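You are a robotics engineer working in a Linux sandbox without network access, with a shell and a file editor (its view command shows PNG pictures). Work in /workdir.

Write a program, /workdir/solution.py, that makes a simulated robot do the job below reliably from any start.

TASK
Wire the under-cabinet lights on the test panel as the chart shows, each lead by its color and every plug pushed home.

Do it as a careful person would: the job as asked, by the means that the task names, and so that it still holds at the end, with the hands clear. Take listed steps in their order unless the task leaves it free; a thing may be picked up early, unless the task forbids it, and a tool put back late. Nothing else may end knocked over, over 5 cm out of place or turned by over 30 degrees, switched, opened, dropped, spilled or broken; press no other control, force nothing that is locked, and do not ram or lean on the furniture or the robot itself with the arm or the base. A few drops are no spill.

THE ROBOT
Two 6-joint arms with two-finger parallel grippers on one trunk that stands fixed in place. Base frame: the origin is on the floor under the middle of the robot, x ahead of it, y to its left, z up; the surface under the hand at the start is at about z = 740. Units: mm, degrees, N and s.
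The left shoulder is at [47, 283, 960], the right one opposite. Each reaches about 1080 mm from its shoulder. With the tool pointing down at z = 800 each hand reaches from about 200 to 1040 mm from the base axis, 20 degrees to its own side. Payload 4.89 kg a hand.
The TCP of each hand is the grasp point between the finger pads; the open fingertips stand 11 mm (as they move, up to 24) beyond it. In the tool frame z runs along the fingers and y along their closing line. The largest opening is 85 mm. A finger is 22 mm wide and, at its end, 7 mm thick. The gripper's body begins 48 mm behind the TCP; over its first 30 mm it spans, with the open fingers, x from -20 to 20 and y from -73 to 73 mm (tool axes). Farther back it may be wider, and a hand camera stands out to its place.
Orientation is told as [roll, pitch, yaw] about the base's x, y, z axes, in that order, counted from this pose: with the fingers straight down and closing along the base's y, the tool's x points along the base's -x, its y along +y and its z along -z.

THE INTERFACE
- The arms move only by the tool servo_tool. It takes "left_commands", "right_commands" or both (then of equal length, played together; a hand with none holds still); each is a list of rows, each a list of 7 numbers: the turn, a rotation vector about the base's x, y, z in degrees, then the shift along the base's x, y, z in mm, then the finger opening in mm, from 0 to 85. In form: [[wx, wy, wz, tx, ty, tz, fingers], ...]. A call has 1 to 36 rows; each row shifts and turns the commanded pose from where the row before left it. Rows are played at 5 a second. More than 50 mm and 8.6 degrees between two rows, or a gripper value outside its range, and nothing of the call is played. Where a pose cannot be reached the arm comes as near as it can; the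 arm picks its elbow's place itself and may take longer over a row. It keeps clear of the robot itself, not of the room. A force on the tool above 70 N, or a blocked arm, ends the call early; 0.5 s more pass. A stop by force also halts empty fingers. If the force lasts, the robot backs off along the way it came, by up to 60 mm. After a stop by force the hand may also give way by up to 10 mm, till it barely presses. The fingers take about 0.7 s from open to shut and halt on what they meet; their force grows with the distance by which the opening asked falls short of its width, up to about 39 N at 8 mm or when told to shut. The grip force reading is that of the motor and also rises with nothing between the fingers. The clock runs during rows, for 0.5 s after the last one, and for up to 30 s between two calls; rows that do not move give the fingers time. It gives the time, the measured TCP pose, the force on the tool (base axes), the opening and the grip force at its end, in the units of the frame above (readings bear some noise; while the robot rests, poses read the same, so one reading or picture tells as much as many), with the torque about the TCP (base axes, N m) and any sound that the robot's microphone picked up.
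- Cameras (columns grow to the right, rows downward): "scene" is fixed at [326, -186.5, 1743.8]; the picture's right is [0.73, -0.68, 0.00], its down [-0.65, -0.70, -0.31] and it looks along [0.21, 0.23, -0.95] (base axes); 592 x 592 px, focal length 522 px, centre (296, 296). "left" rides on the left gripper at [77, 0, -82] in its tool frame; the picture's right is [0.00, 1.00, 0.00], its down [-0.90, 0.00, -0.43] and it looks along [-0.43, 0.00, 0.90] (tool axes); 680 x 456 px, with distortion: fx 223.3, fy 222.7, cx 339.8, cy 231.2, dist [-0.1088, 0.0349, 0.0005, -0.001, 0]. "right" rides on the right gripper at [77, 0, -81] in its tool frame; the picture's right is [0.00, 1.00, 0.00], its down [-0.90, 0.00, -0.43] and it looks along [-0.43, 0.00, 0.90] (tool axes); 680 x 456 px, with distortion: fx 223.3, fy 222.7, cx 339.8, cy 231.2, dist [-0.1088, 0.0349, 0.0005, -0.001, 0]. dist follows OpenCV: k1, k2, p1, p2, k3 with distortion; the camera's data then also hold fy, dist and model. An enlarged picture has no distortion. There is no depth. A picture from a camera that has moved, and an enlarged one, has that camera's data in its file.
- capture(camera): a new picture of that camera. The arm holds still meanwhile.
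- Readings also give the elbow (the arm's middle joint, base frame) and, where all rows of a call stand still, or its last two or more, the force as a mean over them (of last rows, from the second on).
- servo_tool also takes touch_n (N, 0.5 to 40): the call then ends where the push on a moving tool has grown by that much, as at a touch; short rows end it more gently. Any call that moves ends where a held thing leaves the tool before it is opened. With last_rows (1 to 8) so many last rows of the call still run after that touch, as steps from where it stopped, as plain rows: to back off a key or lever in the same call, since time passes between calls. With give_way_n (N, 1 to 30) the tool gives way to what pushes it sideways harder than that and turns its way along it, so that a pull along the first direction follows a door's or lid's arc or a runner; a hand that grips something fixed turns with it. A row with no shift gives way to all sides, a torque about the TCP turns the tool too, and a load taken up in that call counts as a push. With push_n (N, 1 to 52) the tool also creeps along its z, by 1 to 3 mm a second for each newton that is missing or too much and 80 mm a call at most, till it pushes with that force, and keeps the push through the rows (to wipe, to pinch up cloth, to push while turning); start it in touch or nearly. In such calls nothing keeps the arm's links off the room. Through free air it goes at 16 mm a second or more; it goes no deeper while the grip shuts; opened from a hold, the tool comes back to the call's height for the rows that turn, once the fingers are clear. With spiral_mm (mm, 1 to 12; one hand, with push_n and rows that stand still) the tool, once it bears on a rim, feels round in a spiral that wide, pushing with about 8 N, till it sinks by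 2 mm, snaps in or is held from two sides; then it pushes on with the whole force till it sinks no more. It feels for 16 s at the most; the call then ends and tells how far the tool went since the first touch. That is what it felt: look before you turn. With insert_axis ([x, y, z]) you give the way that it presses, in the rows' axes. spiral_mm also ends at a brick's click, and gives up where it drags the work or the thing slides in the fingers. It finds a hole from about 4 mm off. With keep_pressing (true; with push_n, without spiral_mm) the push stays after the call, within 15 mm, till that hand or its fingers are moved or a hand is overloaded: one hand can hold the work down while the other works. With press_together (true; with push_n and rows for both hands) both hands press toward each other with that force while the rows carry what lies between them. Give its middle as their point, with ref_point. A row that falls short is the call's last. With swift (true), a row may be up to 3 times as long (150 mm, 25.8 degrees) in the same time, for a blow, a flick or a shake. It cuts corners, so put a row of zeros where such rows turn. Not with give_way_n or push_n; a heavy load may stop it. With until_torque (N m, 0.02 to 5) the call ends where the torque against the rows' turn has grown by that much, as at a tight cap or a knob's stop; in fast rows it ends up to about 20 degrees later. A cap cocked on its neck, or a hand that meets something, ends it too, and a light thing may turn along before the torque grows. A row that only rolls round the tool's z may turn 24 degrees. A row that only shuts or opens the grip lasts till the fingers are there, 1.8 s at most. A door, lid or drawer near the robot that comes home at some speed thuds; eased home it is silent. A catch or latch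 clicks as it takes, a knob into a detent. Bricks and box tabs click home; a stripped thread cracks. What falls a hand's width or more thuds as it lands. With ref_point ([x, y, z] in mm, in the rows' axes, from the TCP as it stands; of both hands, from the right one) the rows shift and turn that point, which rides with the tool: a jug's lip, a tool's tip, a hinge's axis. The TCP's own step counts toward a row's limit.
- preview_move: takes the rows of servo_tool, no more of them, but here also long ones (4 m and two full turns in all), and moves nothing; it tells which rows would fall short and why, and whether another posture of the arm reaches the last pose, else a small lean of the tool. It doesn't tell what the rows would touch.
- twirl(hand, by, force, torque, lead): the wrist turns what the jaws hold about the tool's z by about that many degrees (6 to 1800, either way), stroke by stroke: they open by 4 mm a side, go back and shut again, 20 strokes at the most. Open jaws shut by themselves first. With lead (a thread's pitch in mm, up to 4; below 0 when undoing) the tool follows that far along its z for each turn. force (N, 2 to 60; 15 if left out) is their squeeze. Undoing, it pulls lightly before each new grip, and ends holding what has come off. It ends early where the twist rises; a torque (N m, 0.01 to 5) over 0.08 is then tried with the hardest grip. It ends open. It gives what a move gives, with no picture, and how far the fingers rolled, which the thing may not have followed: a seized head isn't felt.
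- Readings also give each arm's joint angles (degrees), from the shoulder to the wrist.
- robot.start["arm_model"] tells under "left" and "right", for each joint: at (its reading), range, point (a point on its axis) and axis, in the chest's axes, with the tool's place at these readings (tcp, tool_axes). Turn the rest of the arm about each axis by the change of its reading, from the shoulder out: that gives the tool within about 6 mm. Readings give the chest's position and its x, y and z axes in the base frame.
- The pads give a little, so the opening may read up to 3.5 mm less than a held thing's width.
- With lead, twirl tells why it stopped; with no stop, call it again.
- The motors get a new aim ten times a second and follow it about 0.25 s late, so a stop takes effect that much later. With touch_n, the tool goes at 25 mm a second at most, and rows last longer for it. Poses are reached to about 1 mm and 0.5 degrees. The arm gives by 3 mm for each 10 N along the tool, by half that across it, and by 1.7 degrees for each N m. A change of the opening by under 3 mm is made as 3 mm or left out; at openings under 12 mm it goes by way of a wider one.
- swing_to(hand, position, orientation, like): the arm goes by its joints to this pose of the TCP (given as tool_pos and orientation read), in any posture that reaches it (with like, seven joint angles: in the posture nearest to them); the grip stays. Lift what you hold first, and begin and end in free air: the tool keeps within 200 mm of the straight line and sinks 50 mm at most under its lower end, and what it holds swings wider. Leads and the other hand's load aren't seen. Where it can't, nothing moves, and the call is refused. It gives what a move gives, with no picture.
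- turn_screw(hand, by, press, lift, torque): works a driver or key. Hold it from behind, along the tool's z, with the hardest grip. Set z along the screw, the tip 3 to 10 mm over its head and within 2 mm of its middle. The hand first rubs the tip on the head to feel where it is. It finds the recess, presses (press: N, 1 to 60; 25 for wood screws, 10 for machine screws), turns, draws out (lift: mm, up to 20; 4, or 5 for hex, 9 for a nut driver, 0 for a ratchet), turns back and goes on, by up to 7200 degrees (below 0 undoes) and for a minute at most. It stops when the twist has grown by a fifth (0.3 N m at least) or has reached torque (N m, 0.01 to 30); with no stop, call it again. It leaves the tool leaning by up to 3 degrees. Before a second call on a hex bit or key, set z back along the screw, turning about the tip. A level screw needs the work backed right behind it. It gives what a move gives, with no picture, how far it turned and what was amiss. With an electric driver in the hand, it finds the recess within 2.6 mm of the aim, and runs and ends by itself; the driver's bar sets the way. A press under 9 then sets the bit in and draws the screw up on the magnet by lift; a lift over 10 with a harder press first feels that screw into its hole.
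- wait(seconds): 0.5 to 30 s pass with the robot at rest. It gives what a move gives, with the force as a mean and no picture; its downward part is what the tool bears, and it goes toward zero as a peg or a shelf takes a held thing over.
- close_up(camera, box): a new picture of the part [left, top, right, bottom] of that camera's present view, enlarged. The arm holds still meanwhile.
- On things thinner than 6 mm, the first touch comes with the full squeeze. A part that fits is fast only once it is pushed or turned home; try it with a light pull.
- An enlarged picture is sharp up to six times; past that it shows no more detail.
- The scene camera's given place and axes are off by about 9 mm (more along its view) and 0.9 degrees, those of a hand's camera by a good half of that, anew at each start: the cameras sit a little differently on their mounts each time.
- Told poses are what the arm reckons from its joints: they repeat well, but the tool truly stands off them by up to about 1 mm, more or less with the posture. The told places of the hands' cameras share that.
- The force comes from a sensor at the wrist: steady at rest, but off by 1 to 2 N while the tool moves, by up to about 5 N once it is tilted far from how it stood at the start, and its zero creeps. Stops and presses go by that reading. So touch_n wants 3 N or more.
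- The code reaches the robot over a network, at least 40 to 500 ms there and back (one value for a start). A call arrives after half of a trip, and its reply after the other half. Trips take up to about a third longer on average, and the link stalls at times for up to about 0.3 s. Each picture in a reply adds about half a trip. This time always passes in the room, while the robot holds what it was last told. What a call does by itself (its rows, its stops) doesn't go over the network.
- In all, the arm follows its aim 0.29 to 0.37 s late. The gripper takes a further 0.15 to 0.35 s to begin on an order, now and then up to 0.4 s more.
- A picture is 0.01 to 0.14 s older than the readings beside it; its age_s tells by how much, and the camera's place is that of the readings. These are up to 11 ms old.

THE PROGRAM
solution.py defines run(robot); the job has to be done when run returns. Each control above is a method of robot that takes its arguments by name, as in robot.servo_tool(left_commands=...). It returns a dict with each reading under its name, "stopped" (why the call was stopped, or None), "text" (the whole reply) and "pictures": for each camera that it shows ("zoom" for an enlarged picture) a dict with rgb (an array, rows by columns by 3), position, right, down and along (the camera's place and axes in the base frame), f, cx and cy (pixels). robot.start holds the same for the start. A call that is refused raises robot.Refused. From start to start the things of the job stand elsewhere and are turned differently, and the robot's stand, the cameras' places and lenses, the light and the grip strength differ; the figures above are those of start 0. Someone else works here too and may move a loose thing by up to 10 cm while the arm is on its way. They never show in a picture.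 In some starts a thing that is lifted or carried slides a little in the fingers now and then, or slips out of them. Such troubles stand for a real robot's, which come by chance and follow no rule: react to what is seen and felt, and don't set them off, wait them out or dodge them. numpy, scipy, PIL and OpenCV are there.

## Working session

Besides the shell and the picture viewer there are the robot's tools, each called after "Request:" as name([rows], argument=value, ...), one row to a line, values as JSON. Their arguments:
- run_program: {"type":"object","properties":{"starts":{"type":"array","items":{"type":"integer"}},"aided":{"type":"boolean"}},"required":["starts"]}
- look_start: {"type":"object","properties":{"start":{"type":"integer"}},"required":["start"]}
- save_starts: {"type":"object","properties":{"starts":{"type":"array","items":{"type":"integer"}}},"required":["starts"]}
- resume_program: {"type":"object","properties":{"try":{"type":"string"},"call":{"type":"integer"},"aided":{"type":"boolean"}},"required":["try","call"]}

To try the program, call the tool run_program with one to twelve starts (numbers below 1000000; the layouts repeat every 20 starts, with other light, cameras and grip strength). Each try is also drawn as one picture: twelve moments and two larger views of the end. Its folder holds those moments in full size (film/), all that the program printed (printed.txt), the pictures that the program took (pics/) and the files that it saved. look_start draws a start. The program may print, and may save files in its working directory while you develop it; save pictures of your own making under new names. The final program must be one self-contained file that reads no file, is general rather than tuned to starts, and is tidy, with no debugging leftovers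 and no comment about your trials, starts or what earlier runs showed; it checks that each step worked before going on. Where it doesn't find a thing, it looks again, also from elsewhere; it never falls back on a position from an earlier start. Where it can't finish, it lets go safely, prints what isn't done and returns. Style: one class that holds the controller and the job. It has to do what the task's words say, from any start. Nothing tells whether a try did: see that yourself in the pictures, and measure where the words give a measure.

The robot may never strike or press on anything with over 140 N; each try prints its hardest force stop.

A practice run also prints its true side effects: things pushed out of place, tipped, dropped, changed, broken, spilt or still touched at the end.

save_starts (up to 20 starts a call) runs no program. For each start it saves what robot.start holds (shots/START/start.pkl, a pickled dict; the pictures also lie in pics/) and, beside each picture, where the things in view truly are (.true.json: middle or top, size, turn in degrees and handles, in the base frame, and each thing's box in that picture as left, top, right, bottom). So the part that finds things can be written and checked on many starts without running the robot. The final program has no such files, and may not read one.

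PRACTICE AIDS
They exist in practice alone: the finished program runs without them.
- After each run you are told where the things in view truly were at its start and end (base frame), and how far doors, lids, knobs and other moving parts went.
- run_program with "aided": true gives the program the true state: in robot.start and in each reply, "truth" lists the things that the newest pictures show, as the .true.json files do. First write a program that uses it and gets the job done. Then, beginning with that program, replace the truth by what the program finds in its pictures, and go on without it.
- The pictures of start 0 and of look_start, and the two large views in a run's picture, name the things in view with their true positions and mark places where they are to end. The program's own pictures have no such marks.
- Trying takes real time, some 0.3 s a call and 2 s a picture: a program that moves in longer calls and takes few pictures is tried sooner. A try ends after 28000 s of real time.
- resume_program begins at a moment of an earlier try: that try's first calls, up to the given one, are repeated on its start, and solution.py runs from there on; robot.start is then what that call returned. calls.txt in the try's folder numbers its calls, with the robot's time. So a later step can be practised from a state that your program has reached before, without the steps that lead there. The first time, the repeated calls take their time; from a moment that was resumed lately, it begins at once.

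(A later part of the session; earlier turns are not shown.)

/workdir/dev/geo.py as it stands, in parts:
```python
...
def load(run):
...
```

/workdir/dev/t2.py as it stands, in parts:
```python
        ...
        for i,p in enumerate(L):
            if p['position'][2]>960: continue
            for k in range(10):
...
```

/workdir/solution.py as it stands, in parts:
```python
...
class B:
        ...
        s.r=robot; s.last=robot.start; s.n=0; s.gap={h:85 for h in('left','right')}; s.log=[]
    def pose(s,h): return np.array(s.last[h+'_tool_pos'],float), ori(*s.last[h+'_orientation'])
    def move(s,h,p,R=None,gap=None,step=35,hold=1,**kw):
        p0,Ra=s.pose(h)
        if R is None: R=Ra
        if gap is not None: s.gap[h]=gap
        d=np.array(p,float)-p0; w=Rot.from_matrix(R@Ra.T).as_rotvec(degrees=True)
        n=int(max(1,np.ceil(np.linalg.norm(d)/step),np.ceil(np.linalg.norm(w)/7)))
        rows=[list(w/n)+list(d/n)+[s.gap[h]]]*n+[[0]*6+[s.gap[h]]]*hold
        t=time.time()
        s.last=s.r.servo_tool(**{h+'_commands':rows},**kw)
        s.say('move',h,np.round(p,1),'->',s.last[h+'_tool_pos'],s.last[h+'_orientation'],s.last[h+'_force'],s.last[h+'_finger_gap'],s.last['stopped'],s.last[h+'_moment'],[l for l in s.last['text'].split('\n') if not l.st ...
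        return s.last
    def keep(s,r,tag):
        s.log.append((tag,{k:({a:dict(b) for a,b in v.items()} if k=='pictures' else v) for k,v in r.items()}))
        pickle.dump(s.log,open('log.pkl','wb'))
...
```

View /workdir/pics/a.png

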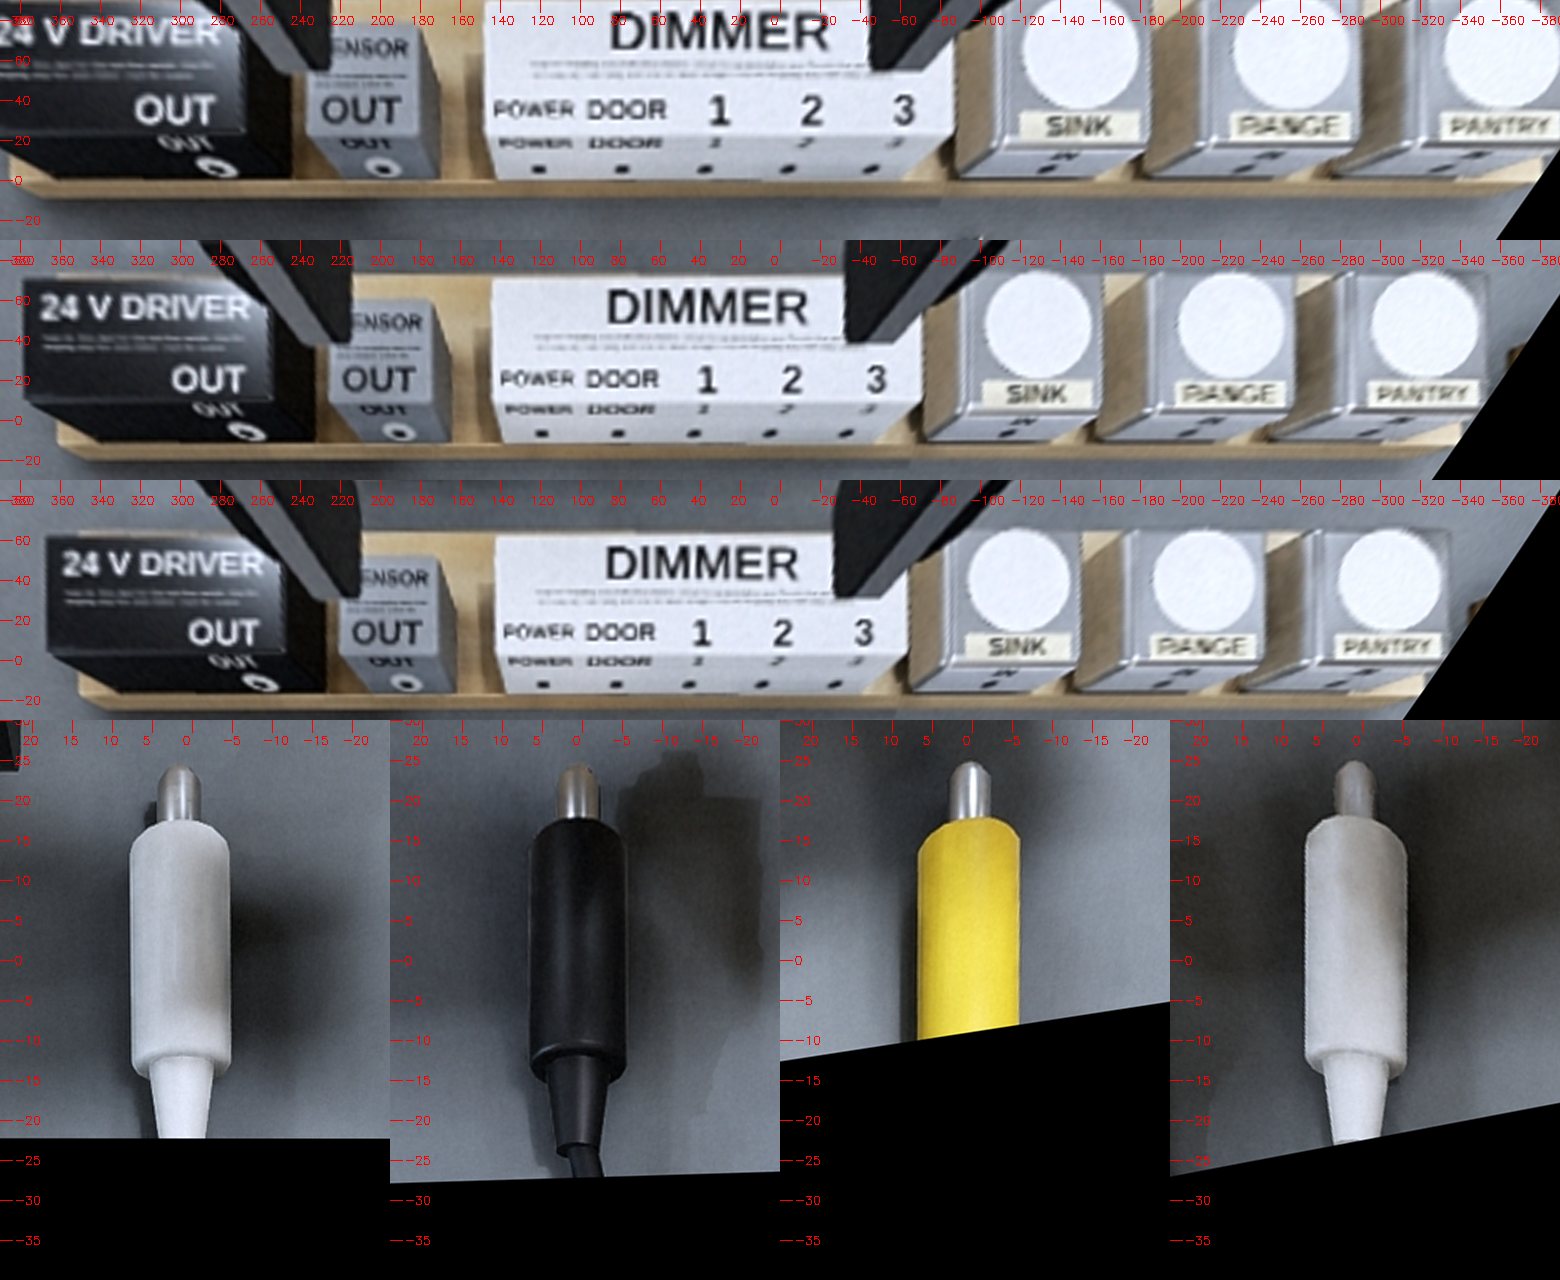

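```bash
cd /workdir; cat > dev/core.py <<'EOF'
"""Wires the under-cabinet light test panel as its chart shows.

Positions are in the panel's frame unless they are said to be in the base frame: the origin
is on the bench under the dimmer's socket 1, u points into the sockets, v runs along their row
to the robot's left and h is the height over the bench. A pose is [u, v, h, roll, pitch, yaw].
"""
import itertools

import cv2
import numpy as np
from scipy import ndimage
from scipy.optimize import least_squares
from scipy.spatial.transform import Rotation

SOCKETS = {"DRIVER": 235, "SENSOR": 155, "POWER": 80, "DOOR": 40, "1": 0, "2": -40, "3": -80,
           "SINK": -165, "RANGE": -260, "PANTRY": -355}
CHART = [("white", "3", "PANTRY"), ("white", "1", "RANGE"), ("white", "2", "SINK"),
         ("yellow", "SENSOR", "DOOR"), ("black", "DRIVER", "POWER")]
COLOURS = ("white", "yellow", "black")
SIDES = {"left": 1, "right": -1}

BENCH_Z = 740
SOCKET_H = 30
PLUG_RADIUS = 6
PLUG_BODY = 14
PLUG_END = 24
CORD_LENGTH = 340
FINGER_REACH = 23
MAP_U = (-520, 0)
MAP_V = (-560, 520)


class LightWiring:
    """The controller and the job."""

    def __init__(self, robot):
        self.robot = robot
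        self.reading = robot.start
        self.aim = {hand: self.measured(hand) for hand in SIDES}
        self.gap = {hand: 85 for hand in SIDES}
        self.frame = {hand: np.array([0.0, 0.0, BENCH_Z, 0.0]) for hand in SIDES}
        self.mount = {hand: np.zeros(6) for hand in SIDES}
        self.active = None
        self.seated = {}

    # ------------------------------------------------------------------ geometry

    @staticmethod
    def heading(degrees):
        angle = np.radians(degrees)
        return np.stack([np.cos(angle), np.sin(angle)], -1)

    @staticmethod
    def wrap(degrees, period=360):
        return (degrees + period / 2) % period - period / 2

    @staticmethod
    def turned(points, degrees):
        """The points turned about the vertical."""
        points = np.array(points, float)
        cos, sin = np.cos(np.radians(degrees)), np.sin(np.radians(degrees))
        points[..., :2] = points[..., :2] @ np.array([[cos, sin], [-sin, cos]])
        return points

    @staticmethod
    def grid(first, second):
        return np.stack(np.meshgrid(first, second, indexing="ij"), -1).astype(float)

    @staticmethod
    def at_height(points, height):
        points = np.asarray(points, float)
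        return np.concatenate([points, np.full_like(points[..., :1], height)], -1)

    # ------------------------------------------------------------------ motion

    def measured(self, hand):
        """The hand's pose in the base frame."""
        return np.array([*self.reading[hand + "_tool_pos"], *self.reading[hand + "_orientation"]], float)

    def pose(self, hand):
        pose, frame = self.measured(hand), self.frame[hand]
        return np.array([*self.turned(pose[:3] - frame[:3], -frame[3]), *pose[3:5], pose[5] - frame[3]])

    def to_base(self, hand, pose):
        frame = self.frame[hand]
        return np.array([*(self.turned(pose[:3], frame[3]) + frame[:3]), *pose[3:5], pose[5] + frame[3]])

    def servo(self, hand, rows, **options):
        self.reading = self.robot.servo_tool(**{hand + "_commands": rows}, **options)
        if self.reading["stopped"]:
            self.aim[hand] = self.measured(hand)
        return not self.reading["stopped"]

    def move(self, hand, *poses, step=45, settle=1, **options):
        """Goes through the poses in rows of at most `step` mm. False if it was stopped."""
        track = [self.aim[hand]]
        for pose in poses:
            goal = self.to_base(hand, pose)
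            way = goal - track[-1]
            count = max(np.linalg.norm(way[:3]) / step, np.abs(way[3:]).sum() / 8, 1)
            track.extend(np.linspace(track[-1], goal, int(np.ceil(count)) + 1)[1:])
        track = np.array(track + [track[-1]] * settle)
        turns = Rotation.from_euler("xyz", track[:, 3:], degrees=True)
        rows = np.column_stack([(turns[1:] * turns[:-1].inv()).as_rotvec(degrees=True),
                                np.diff(track[:, :3], axis=0), np.full(len(track) - 1, self.gap[hand])])
        self.aim[hand] = track[-1]
        return all(self.servo(hand, rows[k:k + 36].tolist(), **options) for k in range(0, len(rows), 36))

    def grip(self, hand, gap):
        """Sets the opening and returns what it reads afterwards."""
        self.gap[hand] = gap
        self.servo(hand, [[0, 0, 0, 0, 0, 0, gap]] * 3)
        return self.reading[hand + "_finger_gap"]

    def travel(self, hand, pose):
        """Takes the empty hand to the pose at a safe height, the other hand out of its way."""
        if self.active not in (None, hand):
            self.rest(self.active)
        self.active = hand
        start, pose = self.pose(hand), np.array(pose, float)
        way = []
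        if np.linalg.norm(pose[:2] - start[:2]) > 120 or abs(pose[5] - start[5]) > 45:
            way = [[*p[:2], 150, *p[3:]] for p in (start, pose) if p[2] < 150]
        elif start[2] < 95:
            way = [[*start[:2], 95, *start[3:]]]
        if not self.move(hand, *way, pose) or np.linalg.norm(self.pose(hand)[:3] - pose[:3]) > 8:
            self.aim[hand] = self.measured(hand)
            return False
        return True

    def rest(self, hand):
        frame, start = self.frame[hand], self.pose(hand)
        place = self.turned(np.array([430, 520 * SIDES[hand], BENCH_Z + 380]) - frame[:3], -frame[3])
        self.move(hand, [*start[:2], max(start[2], 220), *start[3:]], [*place, 0, 0, 0], settle=0)

    # ------------------------------------------------------------------ cameras

    def camera(self, view, mount=None, frame=None):
        """Place and axes of the camera that took the view, corrected for its mounting."""
        mount = self.mount[view["hand"]] if mount is None else mount
        frame = self.frame[view["hand"]] if frame is None else frame
        axes = Rotation.from_matrix(np.array([view["right"], view["down"], view["along"]]).T)
        place = view["position"] + axes.apply(mount[:3])
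        axes = (axes * Rotation.from_rotvec(mount[3:], degrees=True)).as_matrix()
        return self.turned(place - frame[:3], -frame[3]), self.turned(axes.T, -frame[3]).T

    def project(self, view, points, mount=None, frame=None):
        place, axes = self.camera(view, mount, frame)
        rays = (np.asarray(points, float) - place) @ axes
        x, y = (rays[..., k] / np.maximum(rays[..., 2], 1) for k in (0, 1))
        if "dist" in view:
            k1, k2, p1, p2, k3 = view["dist"]
            r2 = x * x + y * y
            gain = 1 + r2 * (k1 + r2 * (k2 + r2 * k3))
            x, y = (x * gain + 2 * p1 * x * y + p2 * (r2 + 2 * x * x),
                    y * gain + 2 * p2 * x * y + p1 * (r2 + 2 * y * y))
        return np.stack([view["f"] * x + view["cx"], view.get("fy", view["f"]) * y + view["cy"]], -1) - 0.5

    def rectify(self, view, points):
        """The view's colours at a grid of points, and which of the points it shows."""
        pixels = self.project(view, points).astype(np.float32)
        shown = ((pixels >= 0) & (pixels <= np.array(view["rgb"].shape[1::-1]) - 1)).all(-1)
        return cv2.remap(view["rgb"], pixels, None, cv2.INTER_LINEAR, borderMode=cv2.BORDER_REPLICATE), shown

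    def capture(self, hand):
        return {**self.robot.capture(camera=hand)["pictures"][hand], "hand": hand}

    def close_up(self, hand, points):
        """An enlarged picture that covers the points."""
        first = self.robot.start["pictures"][hand]
        then, now = (Rotation.from_euler("xyz", reading[hand + "_orientation"], degrees=True)
                     for reading in (self.robot.start, self.reading))
        turn = now * then.inv()
        view = {**first, "hand": hand, **{k: turn.apply(first[k]) for k in ("right", "down", "along")},
                "position": self.measured(hand)[:3] + turn.apply(
                    np.subtract(first["position"], self.robot.start[hand + "_tool_pos"]))}
        pixels = self.project(view, points).reshape(-1, 2)
        size = np.array(first["rgb"].shape[1::-1])
        low = np.clip(pixels.min(0) - 2, 0, size - 40)
        high = np.clip(pixels.max(0) + 3, low + 40, size)
        box = [int(k) for k in (*low, *high)]
        return {**self.robot.close_up(camera=hand, box=box)["pictures"]["zoom"], "hand": hand}

    # ------------------------------------------------------------------ the panel

    def panel_outline(self, view):
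        """Matches the devices' light and dark tops in a view from above: score, u, v and yaw."""
        cell = 3
        ground = self.grid(np.arange(350, 1000, cell), np.arange(-750, 750, cell))
        picture, _ = self.rectify(view, self.at_height(ground, SOCKET_H + 20))
        light = cv2.GaussianBlur(picture.min(2).astype(np.float32), (0, 0), 1)
        span = self.grid(np.arange(-120, 160, cell), np.arange(-420, 380, cell))
        best = (-1, 0, 0, 0)
        for yaw in range(-20, 21, 2):
            u, v = np.moveaxis(self.turned(span, -yaw), -1, 0)
            model = np.full(u.shape, 0.4, np.float32)
            model[(abs(u - 30) < 30) & (abs(v) < 100)] = 1
            model[(abs(u - 30) < 30) & (abs(v - 265) < 55)] = 0
            for name in ("SINK", "RANGE", "PANTRY"):
                model[(abs(u - 35) < 35) & (abs(v - SOCKETS[name]) < 35)] = 0.6
                model[np.hypot(u - 42, v - SOCKETS[name]) < 25] = 1
            mask = ((abs(u - 30) < 48) & (v > -405) & (v < 340)).astype(np.float32)
            score = np.nan_to_num(cv2.matchTemplate(light, model, cv2.TM_CCOEFF_NORMED, mask=mask), posinf=0)
            index = np.unravel_index(score.argmax(), score.shape)
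            best = max(best, (score[index], *(ground[index] - span[0, 0]), yaw))
        return best

    def find_panel(self):
        for hand in SIDES:
            self.gap[hand] = 85
            self.rest(hand)
        for hand, u, v in (("left", 560, 0), ("right", 620, -100), ("left", 660, 150), ("right", 480, 0)):
            if self.travel(hand, [u, v, 420, 0, 0, 0]):
                score, u, v, yaw = self.panel_outline(self.capture(hand))
                if score > 0.6:
                    self.frame = {side: np.array([u, v, BENCH_Z, yaw], float) for side in SIDES}
                    return True
        return False

    def spot_sockets(self, view, names, reach):
        """The pixels of those of the named sockets that show within `reach` mm of their place."""
        cell, radius = 0.25, 6
        ring = np.linalg.norm(self.grid(*[np.arange(-radius, radius + cell, cell)] * 2), axis=-1)
        model = np.clip((ring - 3.1) / 1.2 + 0.5, 0, 1).astype(np.float32)
        mask = (ring < radius).astype(np.float32)
        span = np.arange(-reach - radius, reach + radius + cell / 2, cell)
        found = {}
        for name in names:
            face = np.insert(self.grid(span + SOCKETS[name], span + SOCKET_H), 0, 0, axis=-1)
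            picture, shown = self.rectify(view, face)
            score = cv2.matchTemplate(picture.mean(2).astype(np.float32), model, cv2.TM_CCOEFF_NORMED, mask=mask)
            score = np.nan_to_num(score, posinf=0)
            i, j = np.unravel_index(score.argmax(), score.shape)
            if score[i, j] < 0.85 or min(i, j) == 0 or max(i, j) == len(score) - 1:
                continue
            if shown[i:i + len(model), j:j + len(model)].all():
                shift = [0.5 * (a - c) / min(a - 2 * b + c, -1e-9)
                         for a, b, c in (score[i - 1:i + 2, j], score[i, j - 1:j + 2])]
                found[name] = face[i, j] + [0, *(radius + cell * np.array(shift))]
        return found

    def fit_mount(self, hand, sightings):
        """Fits the camera's mounting and the panel's frame to the sockets seen; the mean error."""
        start = self.frame[hand].copy()

        def errors(values):
            mount, frame = values[:6], values[6:]
            seen = [(self.project(view, points, mount, frame) - pixels).ravel() for view, points, pixels in sightings]
            return np.concatenate([*seen, mount[:3] * 0.03, mount[3:] * 0.3,
                                   (frame - [*start[:2], BENCH_Z, start[3]]) * [0.01, 0.01, 0.1, 0.05]])

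        fit = least_squares(errors, np.r_[self.mount[hand], start], loss="soft_l1", f_scale=0.5)
        self.mount[hand], self.frame[hand] = fit.x[:6], fit.x[6:]
        return np.abs(fit.fun[:-10]).mean()

    def calibrate(self, hand):
        """Looks at the sockets from several sides to learn how the hand's camera sits."""
        poses = [[-35, 0, 120, 0, -25, 0], [-25, 0, 105, 0, 0, 0], [-20, 0, 100, 0, -5, 40],
                 [-20, 0, 100, 0, -5, -40], [-25, 160 * SIDES[hand], 100, 0, -25, 0],
                 [-25, 40 + 260 * min(SIDES[hand], 0) - 200 * max(SIDES[hand], 0), 100, 0, -10, 0],
                 [-30, 0, 100, 20, -15, 0], [-30, 0, 100, -20, -15, 0], [-50, 40, 130, 0, -10, 25]]
        sightings = []
        for pose in poses:
            if not self.travel(hand, pose):
                continue
            view = self.capture(hand)
            near = [name for name, v in SOCKETS.items() if abs(v - self.camera(view)[0][1]) < 135]
            found = self.spot_sockets(view, near, 12 if len(sightings) > 3 else 18)
            if len(found) >= 3:
                points = np.array([[0, SOCKETS[name], SOCKET_H] for name in found])
                sightings.append((view, points, self.project(view, list(found.values()))))
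                error = self.fit_mount(hand, sightings)
                if len(sightings) >= 6 and error < 0.5:
                    return True
        return False

    # ------------------------------------------------------------------ seeing the leads

    def overlook(self, hand):
        """Enlarged pictures that together cover the bench before the panel."""
        self.travel(hand, [-150, -20, 490, 0, 0, 0])
        u, v = np.linspace(*MAP_U, 3), np.linspace(*MAP_V, 4)
        return [self.close_up(hand, self.at_height(self.grid(u[i:i + 2] + [-10, 10], v[j:j + 2] + [-10, 10]), 0))
                for i in range(2) for j in range(3)]
EOF
cat > dev/tail_collect.py <<'EOF'

import pickle
def run(robot):
    w=LightWiring(robot)
    rec={}
    po=w.panel_outline
    def po2(v):
        r=po(v); print('outline',np.round(r,2)); return r
    w.panel_outline=po2
    fm=w.fit_mount
    errs=[]
    def fm2(h,s):
        e=fm(h,s); errs.append((len(s[-1][1]),round(e,2))); return e
    w.fit_mount=fm2
    w.find_panel()
    for h in SIDES:
        errs.clear()
        ok=w.calibrate(h)
        print(h,ok,w.frame[h].round(2),w.mount[h].round(1),[int(e[0]) for e in errs],errs[-1][1])
        rec[h]=w.overlook(h)
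    pickle.dump((rec,w.frame,w.mount),open('rec.pkl','wb'))
    print('time',w.reading['time'])
EOF
cat dev/core.py dev/tail_collect.py > solution.py
```

```text
(no output)
```

Request:
run_program(starts=[0,5,11,18])

```text
start 0: the program ran to its end; ended at 75 s after 45 calls; force stops 0; side effects: none; picture: runs/005_start0/film.png
truly, at the start (base frame, mm): white link lead middle [435.0, 157.0, 744.0]; white barrel plug middle [517.0, 242.0, 746.0], turned -67.0 degrees; white barrel plug middle [547.0, 163.0, 746.0], turned -64.0 degrees; black link lead middle [506.0, 166.0, 744.0]; black barrel plug middle [618.0, 202.0, 746.0], turned -92.0 degrees; black barrel plug middle [611.0, 119.0, 746.0], turned -94.0 degrees; white link lead middle [499.0, 58.0, 744.0]; white barrel plug middle [612.0, 79.0, 746.0], turned -101.0 degrees; white barrel plug middle [598.0, -6.0, 746.0], turned -101.0 degrees; yellow link lead middle [506.0, -125.0, 744.0]; yellow barrel plug middle [624.0, -106.0, 746.0], turned -101.0 degrees; yellow barrel plug middle [599.0, -186.0, 746.0], turned -99.0 degrees; white link lead middle [496.0, -243.0, 743.0]; white barrel plug middle [606.0, -237.0, 746.0], turned -110.0 degrees; white barrel plug middle [588.0, -317.0, 746.0], turned -108.0 degrees; swivel spout middle [637.0, -490.0, 794.0], turned -90.0 degrees
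truly, at the end (base frame, mm): white link lead middle [435.0, 157.0, 744.0]; white barrel plug middle [517.0, 242.0, 746.0], turned -67.0 degrees; white barrel plug middle [547.0, 163.0, 746.0], turned -64.0 degrees; black link lead middle [506.0, 166.0, 744.0]; black barrel plug middle [618.0, 202.0, 746.0], turned -92.0 degrees; black barrel plug middle [611.0, 119.0, 746.0], turned -94.0 degrees; white link lead middle [499.0, 58.0, 744.0]; white barrel plug middle [612.0, 79.0, 746.0], turned -101.0 degrees; white barrel plug middle [598.0, -6.0, 746.0], turned -101.0 degrees; yellow link lead middle [506.0, -125.0, 744.0]; yellow barrel plug middle [624.0, -106.0, 746.0], turned -101.0 degrees; yellow barrel plug middle [599.0, -186.0, 746.0], turned -99.0 degrees; white link lead middle [496.0, -243.0, 743.0]; white barrel plug middle [606.0, -237.0, 746.0], turned -110.0 degrees; white barrel plug middle [588.0, -317.0, 746.0], turned -108.0 degrees
outline [  0.78 656.    39.     2.  ]
left True [6.6981e+02 4.1220e+01 7.3981e+02 4.0000e-02] [ 4.8  2.4 10.7 -0.6 -0.6 -0.1] [5, 4, 6, 6, 4, 4] 0.11
right True [6.7009e+02 4.1130e+01 7.3986e+02 1.0000e-02] [ 0.  -0.3 -4.3 -0.3  0.1  0.1] [5, 5, 6, 5, 4, 5] 0.09
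time 71.8

start 5: the program ran to its end; ended at 60 s after 45 calls; force stops 0; side effects: none; picture: runs/005_start5/film.png
truly, at the start (base frame, mm): white link lead middle [571.0, 399.0, 742.0]; white barrel plug middle [686.0, 410.0, 746.0], turned -106.0 degrees; white barrel plug middle [663.0, 330.0, 746.0], turned -106.0 degrees; black link lead middle [616.0, 261.0, 742.0]; black barrel plug middle [728.0, 289.0, 746.0], turned -97.0 degrees; black barrel plug middle [718.0, 206.0, 746.0], turned -97.0 degrees; white link lead middle [611.0, 50.0, 742.0]; white barrel plug middle [727.0, 62.0, 746.0], turned -105.0 degrees; white barrel plug middle [705.0, -18.0, 746.0], turned -105.0 degrees; yellow link lead middle [556.0, -167.0, 742.0]; yellow barrel plug middle [634.0, -85.0, 746.0], turned -68.0 degrees; yellow barrel plug middle [673.0, -160.0, 746.0], turned -65.0 degrees; white link lead middle [537.0, -197.0, 744.0]; white barrel plug middle [651.0, -212.0, 746.0], turned -118.0 degrees; white barrel plug middle [613.0, -286.0, 746.0], turned -118.0 degrees; hot handle middle [594.0, -440.0, 787.0], turned -90.0 degrees
truly, at the end (base frame, mm): white link lead middle [571.0, 399.0, 742.0]; white barrel plug middle [686.0, 410.0, 746.0], turned -106.0 degrees; white barrel plug middle [663.0, 330.0, 746.0], turned -106.0 degrees; black link lead middle [616.0, 261.0, 742.0]; black barrel plug middle [728.0, 289.0, 746.0], turned -97.0 degrees; black barrel plug middle [718.0, 206.0, 746.0], turned -97.0 degrees; white link lead middle [611.0, 50.0, 742.0]; white barrel plug middle [727.0, 62.0, 746.0], turned -105.0 degrees; white barrel plug middle [705.0, -18.0, 746.0], turned -105.0 degrees; yellow link lead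 middle [556.0, -167.0, 742.0]; yellow barrel plug middle [634.0, -85.0, 746.0], turned -68.0 degrees; yellow barrel plug middle [673.0, -160.0, 746.0], turned -65.0 degrees; white link lead middle [537.0, -197.0, 744.0]; white barrel plug middle [651.0, -212.0, 746.0], turned -118.0 degrees; white barrel plug middle [613.0, -286.0, 746.0], turned -118.0 degrees
outline [7.50e-01 7.61e+02 8.10e+01 2.00e+00]
left True [7.7004e+02 9.0660e+01 7.4076e+02 4.0000e-02] [ 2.8  0.6 -2.1 -0.1  0.5  0.3] [5, 5, 6, 5, 4, 4] 0.07
right True [ 7.6997e+02  8.9950e+01  7.3914e+02 -4.0000e-02] [ 1.6 -4.3 -8.9 -0.7 -0.1  0.4] [5, 5, 5, 5, 4, 5] 0.1
time 58.8

start 11: the program ran to its end; ended at 61 s after 45 calls; force stops 0; side effects: none; picture: runs/005_start11/film.png
truly, at the start (base frame, mm): white link lead middle [451.0, 355.0, 742.0]; white barrel plug middle [567.0, 365.0, 746.0], turned -106.0 degrees; white barrel plug middle [543.0, 285.0, 746.0], turned -106.0 degrees; black link lead middle [484.0, 148.0, 742.0]; black barrel plug middle [592.0, 182.0, 746.0], turned -91.0 degrees; black barrel plug middle [591.0, 99.0, 746.0], turned -96.0 degrees; white link lead middle [468.0, 16.0, 742.0]; white barrel plug middle [582.0, 35.0, 746.0], turned -97.0 degrees; white barrel plug middle [565.0, -46.0, 746.0], turned -103.0 degrees; yellow link lead middle [502.0, -117.0, 742.0]; yellow barrel plug middle [617.0, -125.0, 746.0], turned -115.0 degrees; yellow barrel plug middle [581.0, -201.0, 746.0], turned -115.0 degrees; white link lead middle [442.0, -357.0, 742.0]; white barrel plug middle [521.0, -272.0, 746.0], turned -64.0 degrees; white barrel plug middle [557.0, -348.0, 746.0], turned -64.0 degrees; swivel spout middle [636.0, -490.0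, 794.0], turned -90.0 degrees
truly, at the end (base frame, mm): white link lead middle [451.0, 355.0, 742.0]; white barrel plug middle [567.0, 365.0, 746.0], turned -106.0 degrees; white barrel plug middle [543.0, 285.0, 746.0], turned -106.0 degrees; black link lead middle [484.0, 148.0, 742.0]; black barrel plug middle [592.0, 182.0, 746.0], turned -91.0 degrees; black barrel plug middle [591.0, 99.0, 746.0], turned -96.0 degrees; white link lead middle [468.0, 16.0, 742.0]; white barrel plug middle [582.0, 35.0, 746.0], turned -97.0 degrees; white barrel plug middle [565.0, -46.0, 746.0], turned -103.0 degrees; yellow link lead middle [502.0, -117.0, 742.0]; yellow barrel plug middle [617.0, -125.0, 746.0], turned -115.0 degrees; yellow barrel plug middle [581.0, -201.0, 746.0], turned -115.0 degrees; white link lead middle [442.0, -357.0, 742.0]; white barrel plug middle [521.0, -272.0, 746.0], turned -64.0 degrees; white barrel plug middle [557.0, -348.0, 746.0], turned -64.0 degrees
outline [  0.8 668.   45.    2. ]
left True [ 6.7044e+02  4.0990e+01  7.4002e+02 -1.0000e-02] [-3.7 -2.5 -0.5 -0.1 -0.  -0.1] [5, 5, 5, 6, 4, 4] 0.07
right True [6.6992e+02 4.0860e+01 7.3965e+02 3.0000e-02] [ 0.3  2.1  4.9  0.1 -0.3 -0.7] [5, 5, 6, 6, 4, 5] 0.06
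time 60.0

start 18: the program ran to its end; ended at 55 s after 43 calls; force stops 0; side effects: none; picture: runs/005_start18/film.png
truly, at the start (base frame, mm): white link lead middle [465.0, 149.0, 742.0]; white barrel plug middle [538.0, 239.0, 746.0], turned -61.0 degrees; white barrel plug middle [579.0, 166.0, 746.0], turned -61.0 degrees; black link lead middle [517.0, 4.0, 743.0]; black barrel plug middle [611.0, 77.0, 746.0], turned -73.0 degrees; black barrel plug middle [630.0, -5.0, 747.0], turned -72.0 degrees; white link lead middle [542.0, -76.0, 743.0]; white barrel plug middle [655.0, -50.0, 746.0], turned -98.0 degrees; white barrel plug middle [643.0, -133.0, 746.0], turned -98.0 degrees; yellow link lead middle [535.0, -259.0, 742.0]; yellow barrel plug middle [649.0, -239.0, 746.0], turned -101.0 degrees; yellow barrel plug middle [634.0, -321.0, 746.0], turned -101.0 degrees; white link lead middle [571.0, -445.0, 742.0]; white barrel plug middle [681.0, -410.0, 746.0], turned -94.0 degrees; white barrel plug middle [676.0, -494.0, 746.0], turned -94.0 degrees; hot handle middle [544.0, -590.0, 787.0], turned -90.0 degrees
truly, at the end (base frame, mm): white link lead middle [465.0, 149.0, 742.0]; white barrel plug middle [538.0, 239.0, 746.0], turned -61.0 degrees; white barrel plug middle [579.0, 166.0, 746.0], turned -61.0 degrees; black link lead middle [517.0, 4.0, 743.0]; black barrel plug middle [611.0, 77.0, 746.0], turned -73.0 degrees; black barrel plug middle [630.0, -5.0, 747.0], turned -72.0 degrees; white link lead middle [542.0, -76.0, 743.0]; white barrel plug middle [655.0, -50.0, 746.0], turned -98.0 degrees; white barrel plug middle [643.0, -133.0, 746.0], turned -98.0 degrees; yellow link lead middle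 [535.0, -259.0, 742.0]; yellow barrel plug middle [649.0, -239.0, 746.0], turned -101.0 degrees; yellow barrel plug middle [634.0, -321.0, 746.0], turned -101.0 degrees; white link lead middle [571.0, -445.0, 742.0]; white barrel plug middle [681.0, -410.0, 746.0], turned -94.0 degrees; white barrel plug middle [676.0, -494.0, 746.0], turned -94.0 degrees
outline [  0.8 719.  -60.    2. ]
left True [ 7.1912e+02 -6.0070e+01  7.4052e+02  3.0000e-02] [-1.9 -0.4 -3.5  0.2  0.2  0.8] [5, 5, 5, 6, 4, 4] 0.16
right True [ 7.1915e+02 -5.9990e+01  7.3784e+02  1.8000e-01] [-2.1  5.1 10.4 -0.5 -0.1  0.2] [5, 3, 6, 6, 4, 3] 0.18
time 54.4
```

```bash
cd /workdir; cat > dev/see.py <<'EOF'

    @staticmethod
    def colour_maps(picture, cell):
        """How much each pixel of a view from above looks like a lead of each colour, 0 to 1."""
        shrink = max(1, round(2 / cell))
        small = cv2.resize(picture, None, fx=1 / shrink, fy=1 / shrink, interpolation=cv2.INTER_AREA)
        ground = cv2.resize(cv2.medianBlur(small, 25), picture.shape[1::-1]).astype(np.float32)
        smooth = cv2.GaussianBlur(picture.astype(np.float32), (0, 0), 0.5 / cell)
        red, green, blue = np.moveaxis(np.log((smooth + 6) / (ground + 6)), -1, 0)
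        tint = (red + green) / 2 - blue
        yellow = np.clip((tint - 0.15) / 0.5, 0, 1)
        maps = {"white": np.clip((np.minimum(green, blue) - 0.1) / 0.3, 0, 1) * (1 - yellow),
                "yellow": yellow,
                "black": np.clip((-np.maximum(red, green) - 0.25) / 0.5, 0, 1)}
        return maps, ground

    def mosaic(self, views):
        """Colour maps of the bench at 1 mm a pixel, its brightness, and where it is bare bench top."""
        points = self.at_height(self.grid(np.arange(*MAP_U), np.arange(*MAP_V)), 3)
        maps = {name: np.zeros(points.shape[:2], np.float32) for name in (*COLOURS, "light")}
        ground = np.zeros(points.shape, np.float32)
        depth = np.zeros(points.shape[:2], np.float32)
        for view in views:
            picture, shown = self.rectify(view, points)
            part, part_ground = self.colour_maps(picture, 1)
            part["light"] = picture.mean(2) / (part_ground.mean(2) + 1)
            inside = cv2.distanceTransform(shown.astype(np.uint8), cv2.DIST_L1, 3)
            better = inside > depth
            depth[better] = inside[better]
            if better.any():
                ground[better] = part_ground[better] / np.median(part_ground[better], axis=0).clip(1)
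            for name in maps:
                maps[name][better] = part[name][better]
        grey = (np.abs(np.log((ground[..., 0] + 0.02) / (ground[..., 2] + 0.02))) < 0.25) & (ground[..., 1] > 0.25)
        labels, _ = ndimage.label(ndimage.binary_opening(grey, np.ones((9, 9))))
        maps["bench"] = ndimage.binary_fill_holes(labels == np.bincount(labels[labels > 0], minlength=2).argmax())
        return maps

    @staticmethod
    def sampler(image, corner=(MAP_U[0], MAP_V[0]), cell=1):
        """A function that reads the map at points [u, v]."""
        image = image.astype(np.float32)
        return lambda points: ndimage.map_coordinates(
            image, np.moveaxis((np.asarray(points) - corner) / cell, -1, 0), order=1)

    def fit_plug(self, read, guess, stages):
        """The plug outline [u, v, yaw] near the guess that best fits a colour map, and how well.

        Each stage is (reach, step) of the search in mm and (reach, step) in degrees.
        """
        spots = self.grid(np.arange(-32.5, 33, 1.25), np.arange(-9.375, 9.5, 1.25)).reshape(-1, 2)
        along, across = spots[:, 0], np.abs(spots[:, 1])
        body = (np.abs(along) < PLUG_BODY) & (across < PLUG_RADIUS)
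        tail = (along < -PLUG_BODY) & (across < np.interp(along, [-26, -24, -14], [1.5, 2.7, 4]))
        pin = (along > PLUG_BODY) & (along < PLUG_END + 1) & (across < 3.2)
        outside = ~(body | tail | pin)
        flank = outside & (np.abs(along) < PLUG_BODY)
        nose = outside & (along > PLUG_BODY) & (along < PLUG_BODY + 6) & (across < 7)
        neck = outside & (along < -PLUG_BODY) & (along > -PLUG_BODY - 6) & (across < 7.5)
        ahead = outside & (along > PLUG_END) & (across < 2)
        rim = body & ((across > 3) | (np.abs(along) > 10))
        weights = sum(share * part / part.sum() for share, part in (
            (0.25, body), (0.55, rim), (0.2, tail), (-0.5, flank), (-0.25, nose), (-0.15, neck), (-0.1, ahead)))
        spots, weights = spots[weights != 0], weights[weights != 0]
        best = np.array(guess, float)
        for reach, step, turn, notch in stages:
            places = best[:2] + self.grid(*[np.arange(-reach, reach + step / 2, step)] * 2).reshape(-1, 2)
            yaws = best[2] + np.arange(-turn, turn + notch / 2, notch)
            scores = np.array([read(places[:, None] + self.turned(spots, yaw)) @ weights for yaw in yaws])
            k, n = np.unravel_index(scores.argmax(), scores.shape)
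            best = np.array([*places[n], self.wrap(yaws[k])])
        return best, scores.max()

    def find_plugs(self, maps, colour):
        """The loose plugs of that colour as (fit, [u, v, yaw]), the best first."""
        thick = cv2.GaussianBlur(maps[colour], (0, 0), 4) * ndimage.binary_dilation(maps["bench"], iterations=8)
        peaks = np.argwhere((thick > 0.55) & (thick == ndimage.maximum_filter(thick, 11)))
        peaks = sorted(peaks, key=lambda peak: -thick[tuple(peak)])[:40]
        read, fits = self.sampler(maps[colour]), []
        for peak in peaks:
            place = peak + np.array([MAP_U[0], MAP_V[0]])
            if all(np.linalg.norm(place - plug[:2]) > 8 for _, plug in fits):
                plug, score = self.fit_plug(read, [*place, 0], [(8, 2, 175, 10), (2, 1, 8, 2)])
                fits.append((score, plug))
        plugs = []
        for score, plug in sorted(fits, key=lambda fit: -fit[0]):
            if score > 0.5 and all(np.linalg.norm(plug[:2] - other[:2]) > 11 for _, other in plugs):
                plugs.append((score, plug))
        return plugs

    def trace(self, cost, plug, targets):
        """Follows the cord from a plug by a beam search that favours smooth paths of the cord's length.

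        Returns (cost, path) for the best path to each target plug, and last for the best open-ended one.
        """
        step, width = 4.0, 500
        places = np.array([plug[:2] - PLUG_END * self.heading(plug[2])])
        yaws, costs, history = np.array([plug[2] + 180.0]), np.zeros(1), []
        ends = [(np.inf, 0, 0)] * (len(targets) + 1)
        for count in range(1, int(CORD_LENGTH * 1.12 / step)):
            bends = np.arange(-48, 49, 6) if count == 1 else np.arange(-24, 25, 6)
            parents = np.repeat(np.arange(len(yaws)), len(bends))
            bends = np.tile(bends, len(yaws))
            yaws = yaws[parents] + bends
            ahead = step * self.heading(yaws)
            places = places[parents] + ahead
            costs = costs[parents] + (cost(places) + cost(places - ahead / 2)) / 2 + (bends / 30) ** 2
            order = costs.argsort()
            cells = np.column_stack([places / 1.5, yaws % 360 / 6])[order].round() @ [1e6, 1e2, 1]
            keep = order[np.sort(np.unique(cells, return_index=True)[1])[:width]]
            places, yaws, costs = places[keep], yaws[keep], costs[keep]
            history.append((places, parents[keep]))
            for k, target in enumerate(targets):
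                miss = np.linalg.norm(places - target[:2] + PLUG_END * self.heading(target[2]), axis=1)
                total = (costs + (miss / 4) ** 2 + (self.wrap(yaws - target[2]) / 35) ** 2
                         + ((count * step - CORD_LENGTH) / 12) ** 2)
                ends[k] = min(ends[k], (total.min(), count, total.argmin()))
            if count * step <= CORD_LENGTH:
                ends[-1] = (costs[0], count, 0)
        found = []
        for total, count, index in ends:
            path = []
            for places, parents in history[:count][::-1]:
                path.append(places[index])
                index = parents[index]
            found.append((total, np.array(path[::-1])))
        return found
EOF
cat > dev/off.py <<'EOF'
import sys,pickle,time,importlib.util
import numpy as np,cv2
def mod(*parts):
    src=''.join(open('/workdir/dev/'+p).read() for p in parts); g={'__name__':'x'}; exec(compile(src,'sol','exec'),g); return g
def make(g,frame,mount):
    w=g['LightWiring'].__new__(g['LightWiring']); w.frame=frame; w.mount=mount; w.seated={}; return w
EOF
cat > dev/t4.py <<'EOF'
import sys; sys.path.insert(0,'dev')
from off import *
g=mod('core.py','see.py'); U,V=g['MAP_U'],g['MAP_V']
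out=[]
for s,h in ((0,'left'),(5,'right'),(11,'left'),(18,'right')):
    rec,frame,mount=pickle.load(open(f'runs/005_start{s}/rec.pkl','rb')); w=make(g,frame,mount)
    t=time.time(); m=w.mosaic(rec[h]); print('mosaic',time.time()-t,[round(v['f']) for v in rec[h]])
    im=np.dstack([m['white']+m['yellow'],m['white']+m['yellow'],m['white']+m['black']]).clip(0,1)*200+40*m['bench'][...,None]
    im=im.astype(np.uint8).copy()
    px=lambda p:np.round((np.array(p)[...,:2]-[U[0],V[0]])[...,::-1]).astype(np.int32)
    for c in g['COLOURS']:
        t=time.time(); pl=w.find_plugs(m,c); print(c,round(time.time()-t,2),[(round(float(a),2),b.round().tolist()) for a,b in pl])
        cost=w.sampler(1-cv2.GaussianBlur(m[c],(0,0),1).clip(0,.8)/.8)
        P=[p for _,p in pl]
        for i,p in enumerate(P):
            cv2.line(im,px(p),px(p[:2]+30*w.heading(p[2])),(255,0,0),1)
            t=time.time(); r=w.trace(cost,p,P); j=int(np.argmin([a for a,_ in r[:-1]]))
            print('  ',i,j,[round(float(a),1) for a,_ in r],len(r[j][1])*4,round(time.time()-t,2))
            cv2.polylines(im,[px(r[j][1])],False,(0,255,0),1)
    out.append(im[::-1,::-1])
cv2.imwrite('pics/a.png',np.vstack(out[:3])[...,::-1])
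EOF
python3 dev/t4.py
```

```text
mosaic 0.6226139068603516 [549, 631, 543, 775, 804, 757]
white 0.52 [(0.92, [-120.0, 124.0, 25.0]), (0.91, [-55.0, 39.0, -11.0]), (0.91, [-150.0, 204.0, 25.0]), (0.9, [-69.0, -46.0, -11.0]), (0.85, [-60.0, -280.0, -19.0]), (0.81, [-78.0, -361.0, -21.0]), (0.59, [-210.0, 65.0, -143.0])]
   0 3 [338.9, 343.1, 9.7, 5.8, 2858.5, 5466.8, 475.1, 2.2] 320 0.13
   1 3 [439.7, 353.0, 191.8, 11.8, 3168.3, 5810.3, 303.1, 4.1] 372 0.12
   2 0 [9.4, 189.7, 348.9, 547.7, 4000.0, 6502.1, 20.2, 2.5] 368 0.13
   3 0 [5.6, 11.6, 336.8, 374.9, 3676.5, 6178.7, 55.6, 2.1] 320 0.12
   4 5 [6510.7, 4701.1, 9872.7, 2374.9, 266.1, 14.5, 5060.7, 5.5] 372 0.13
   5 4 [5902.2, 4082.7, 9256.2, 1884.2, 16.5, 303.8, 4602.3, 6.9] 372 0.12
   6 0 [474.1, 567.8, 685.9, 1063.6, 7139.3, 10741.1, 708.6, 25.7] 96 0.12
yellow 0.28 [(0.83, [-43.0, -147.0, -11.0]), (0.79, [-68.0, -228.0, -11.0])]
   0 1 [349.5, 11.7, 3.4] 372 0.1
   1 0 [12.1, 340.1, 3.4] 372 0.1
black 0.36 [(0.79, [-57.0, 80.0, -5.0]), (0.76, [-49.0, 162.0, -1.0])]
   0 1 [302.1, 9.5, 3.2] 368 0.11
   1 0 [9.2, 312.9, 3.2] 368 0.11
mosaic 0.5944082736968994 [545, 670, 534, 790, 830, 804]
white 0.44 [(0.91, [-40.0, -28.0, -15.0]), (0.9, [-104.0, 242.0, -15.0]), (0.87, [-62.0, -110.0, -17.0]), (0.85, [-81.0, 324.0, -13.0]), (0.78, [-155.0, -380.0, -29.0]), (0.76, [-116.0, -305.0, -27.0])]
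   0 2 [280.9, 3109.3, 11.8, 5756.0, 3918.0, 1943.5, 3.0] 372 0.12
   1 3 [5006.8, 261.9, 7826.8, 10.7, 22855.6, 17869.4, 2.7] 372 0.12
   2 0 [10.6, 2937.7, 305.9, 5623.7, 4443.1, 2487.6, 1.9] 372 0.13
   3 1 [4534.5, 9.9, 7430.7, 306.3, 22744.1, 17667.9, 2.3] 372 0.13
   4 5 [3588.6, 13631.3, 1646.6, 18983.5, 308.5, 14.7, 5.3] 376 0.12
   5 4 [3832.5, 13658.1, 1973.3, 18963.4, 16.0, 266.9, 6.3] 376 0.14
yellow 0.22 [(0.8, [-134.0, -176.0, 21.0]), (0.73, [-95.0, -251.0, 23.0])]
   0 1 [321.1, 12.8, 5.3] 368 0.1
   1 0 [12.1, 347.6, 4.6] 372 0.1
black 0.45 [(0.74, [-39.0, 200.0, -5.0]), (0.73, [-49.0, 116.0, -9.0]), (0.51, [-214.0, 180.0, -105.0]), (0.5, [-204.0, 202.0, 57.0])]
   0 1 [341.2, 8.1, 202.9, 158.0, 1.7] 368 0.13
   1 0 [8.6, 297.7, 101.4, 135.4, 2.1] 368 0.12
   2 0 [200.9, 448.5, 675.6, 772.5, 6.7] 192 0.11
   3 1 [322.1, 135.3, 766.4, 661.3, 9.8] 208 0.11
mosaic 0.5446634292602539 [542, 664, 541, 796, 822, 786]
white 0.46 [(0.88, [-85.0, -5.0, -7.0]), (0.87, [-125.0, 248.0, -15.0]), (0.85, [-102.0, -87.0, -15.0]), (0.85, [-101.0, 329.0, -15.0]), (0.81, [-147.0, -315.0, 25.0]), (0.79, [-110.0, -391.0, 23.0])]
   0 2 [267.1, 3078.5, 10.4, 5724.7, 3313.2, 5996.5, 2.1] 372 0.13
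   1 3 [4414.5, 253.4, 7076.6, 9.6, 20367.5, 26130.2, 2.4] 368 0.12
   2 0 [11.0, 2631.7, 245.1, 5224.6, 3605.6, 6294.9, 3.0] 372 0.12
   3 1 [3826.3, 10.0, 6520.4, 294.0, 19982.1, 25714.3, 3.3] 368 0.12
   4 5 [7064.8, 20894.2, 4274.3, 27165.9, 274.7, 8.8, 2.4] 368 0.13
   5 4 [6361.1, 20230.6, 3566.0, 26505.0, 8.8, 293.0, 2.6] 368 0.13
yellow 0.28 [(0.84, [-49.0, -166.0, -25.0]), (0.81, [-85.0, -242.0, -27.0]), (0.64, [-15.0, -490.0, 1.0])]
   0 1 [320.5, 10.6, 4370.1, 1.7] 372 0.11
   1 0 [11.4, 298.1, 4772.8, 2.3] 372 0.11
   2 2 [7044.3, 4257.2, 710.8, 22.5] 40 0.1
black 0.36 [(0.74, [-76.0, 60.0, -7.0]), (0.74, [-75.0, 143.0, -1.0])]
   0 1 [278.4, 8.8, 1.7] 368 0.1
   1 0 [8.8, 290.1, 1.8] 368 0.11
mosaic 0.6112556457519531 [548, 636, 543, 770, 804, 774]
white 0.41 [(0.92, [-62.0, 11.0, -7.0]), (0.9, [-139.0, 229.0, 29.0]), (0.89, [-74.0, -73.0, -9.0]), (0.87, [-35.0, -353.0, -5.0]), (0.87, [-180.0, 303.0, 31.0]), (0.87, [-41.0, -437.0, -7.0])]
   0 2 [291.2, 1949.3, 11.4, 4755.9, 3681.1, 7973.8, 3.3] 372 0.12
   1 4 [2520.2, 287.1, 4120.7, 17007.0, 10.3, 22316.4, 2.0] 372 0.12
   2 0 [12.8, 1558.6, 283.8, 5209.3, 3280.7, 8353.5, 4.1] 372 0.11
   3 5 [7185.4, 17667.3, 4169.2, 280.2, 22900.5, 11.0, 2.2] 372 0.12
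   4 1 [2134.5, 10.5, 3775.6, 16716.9, 310.0, 22083.9, 2.2] 372 0.12
   5 3 [6784.8, 17365.0, 3774.4, 10.8, 22625.1, 302.4, 2.3] 372 0.12
yellow 0.2 [(0.82, [-68.0, -179.0, -11.0]), (0.77, [-83.0, -262.0, -13.0]), (0.64, [-15.0, -488.0, -1.0])]
   0 1 [323.0, 9.3, 3450.9, 1.6] 372 0.11
   1 0 [9.8, 323.3, 4021.0, 1.6] 372 0.11
   2 2 [6166.7, 3447.3, 712.6, 25.7] 40 0.11
black 0.37 [(0.74, [-107.0, 138.0, 21.0]), (0.74, [-88.0, 56.0, 17.0])]
   0 1 [297.3, 10.2, 3.4] 368 0.1
   1 0 [9.6, 322.8, 2.8] 368 0.1
```

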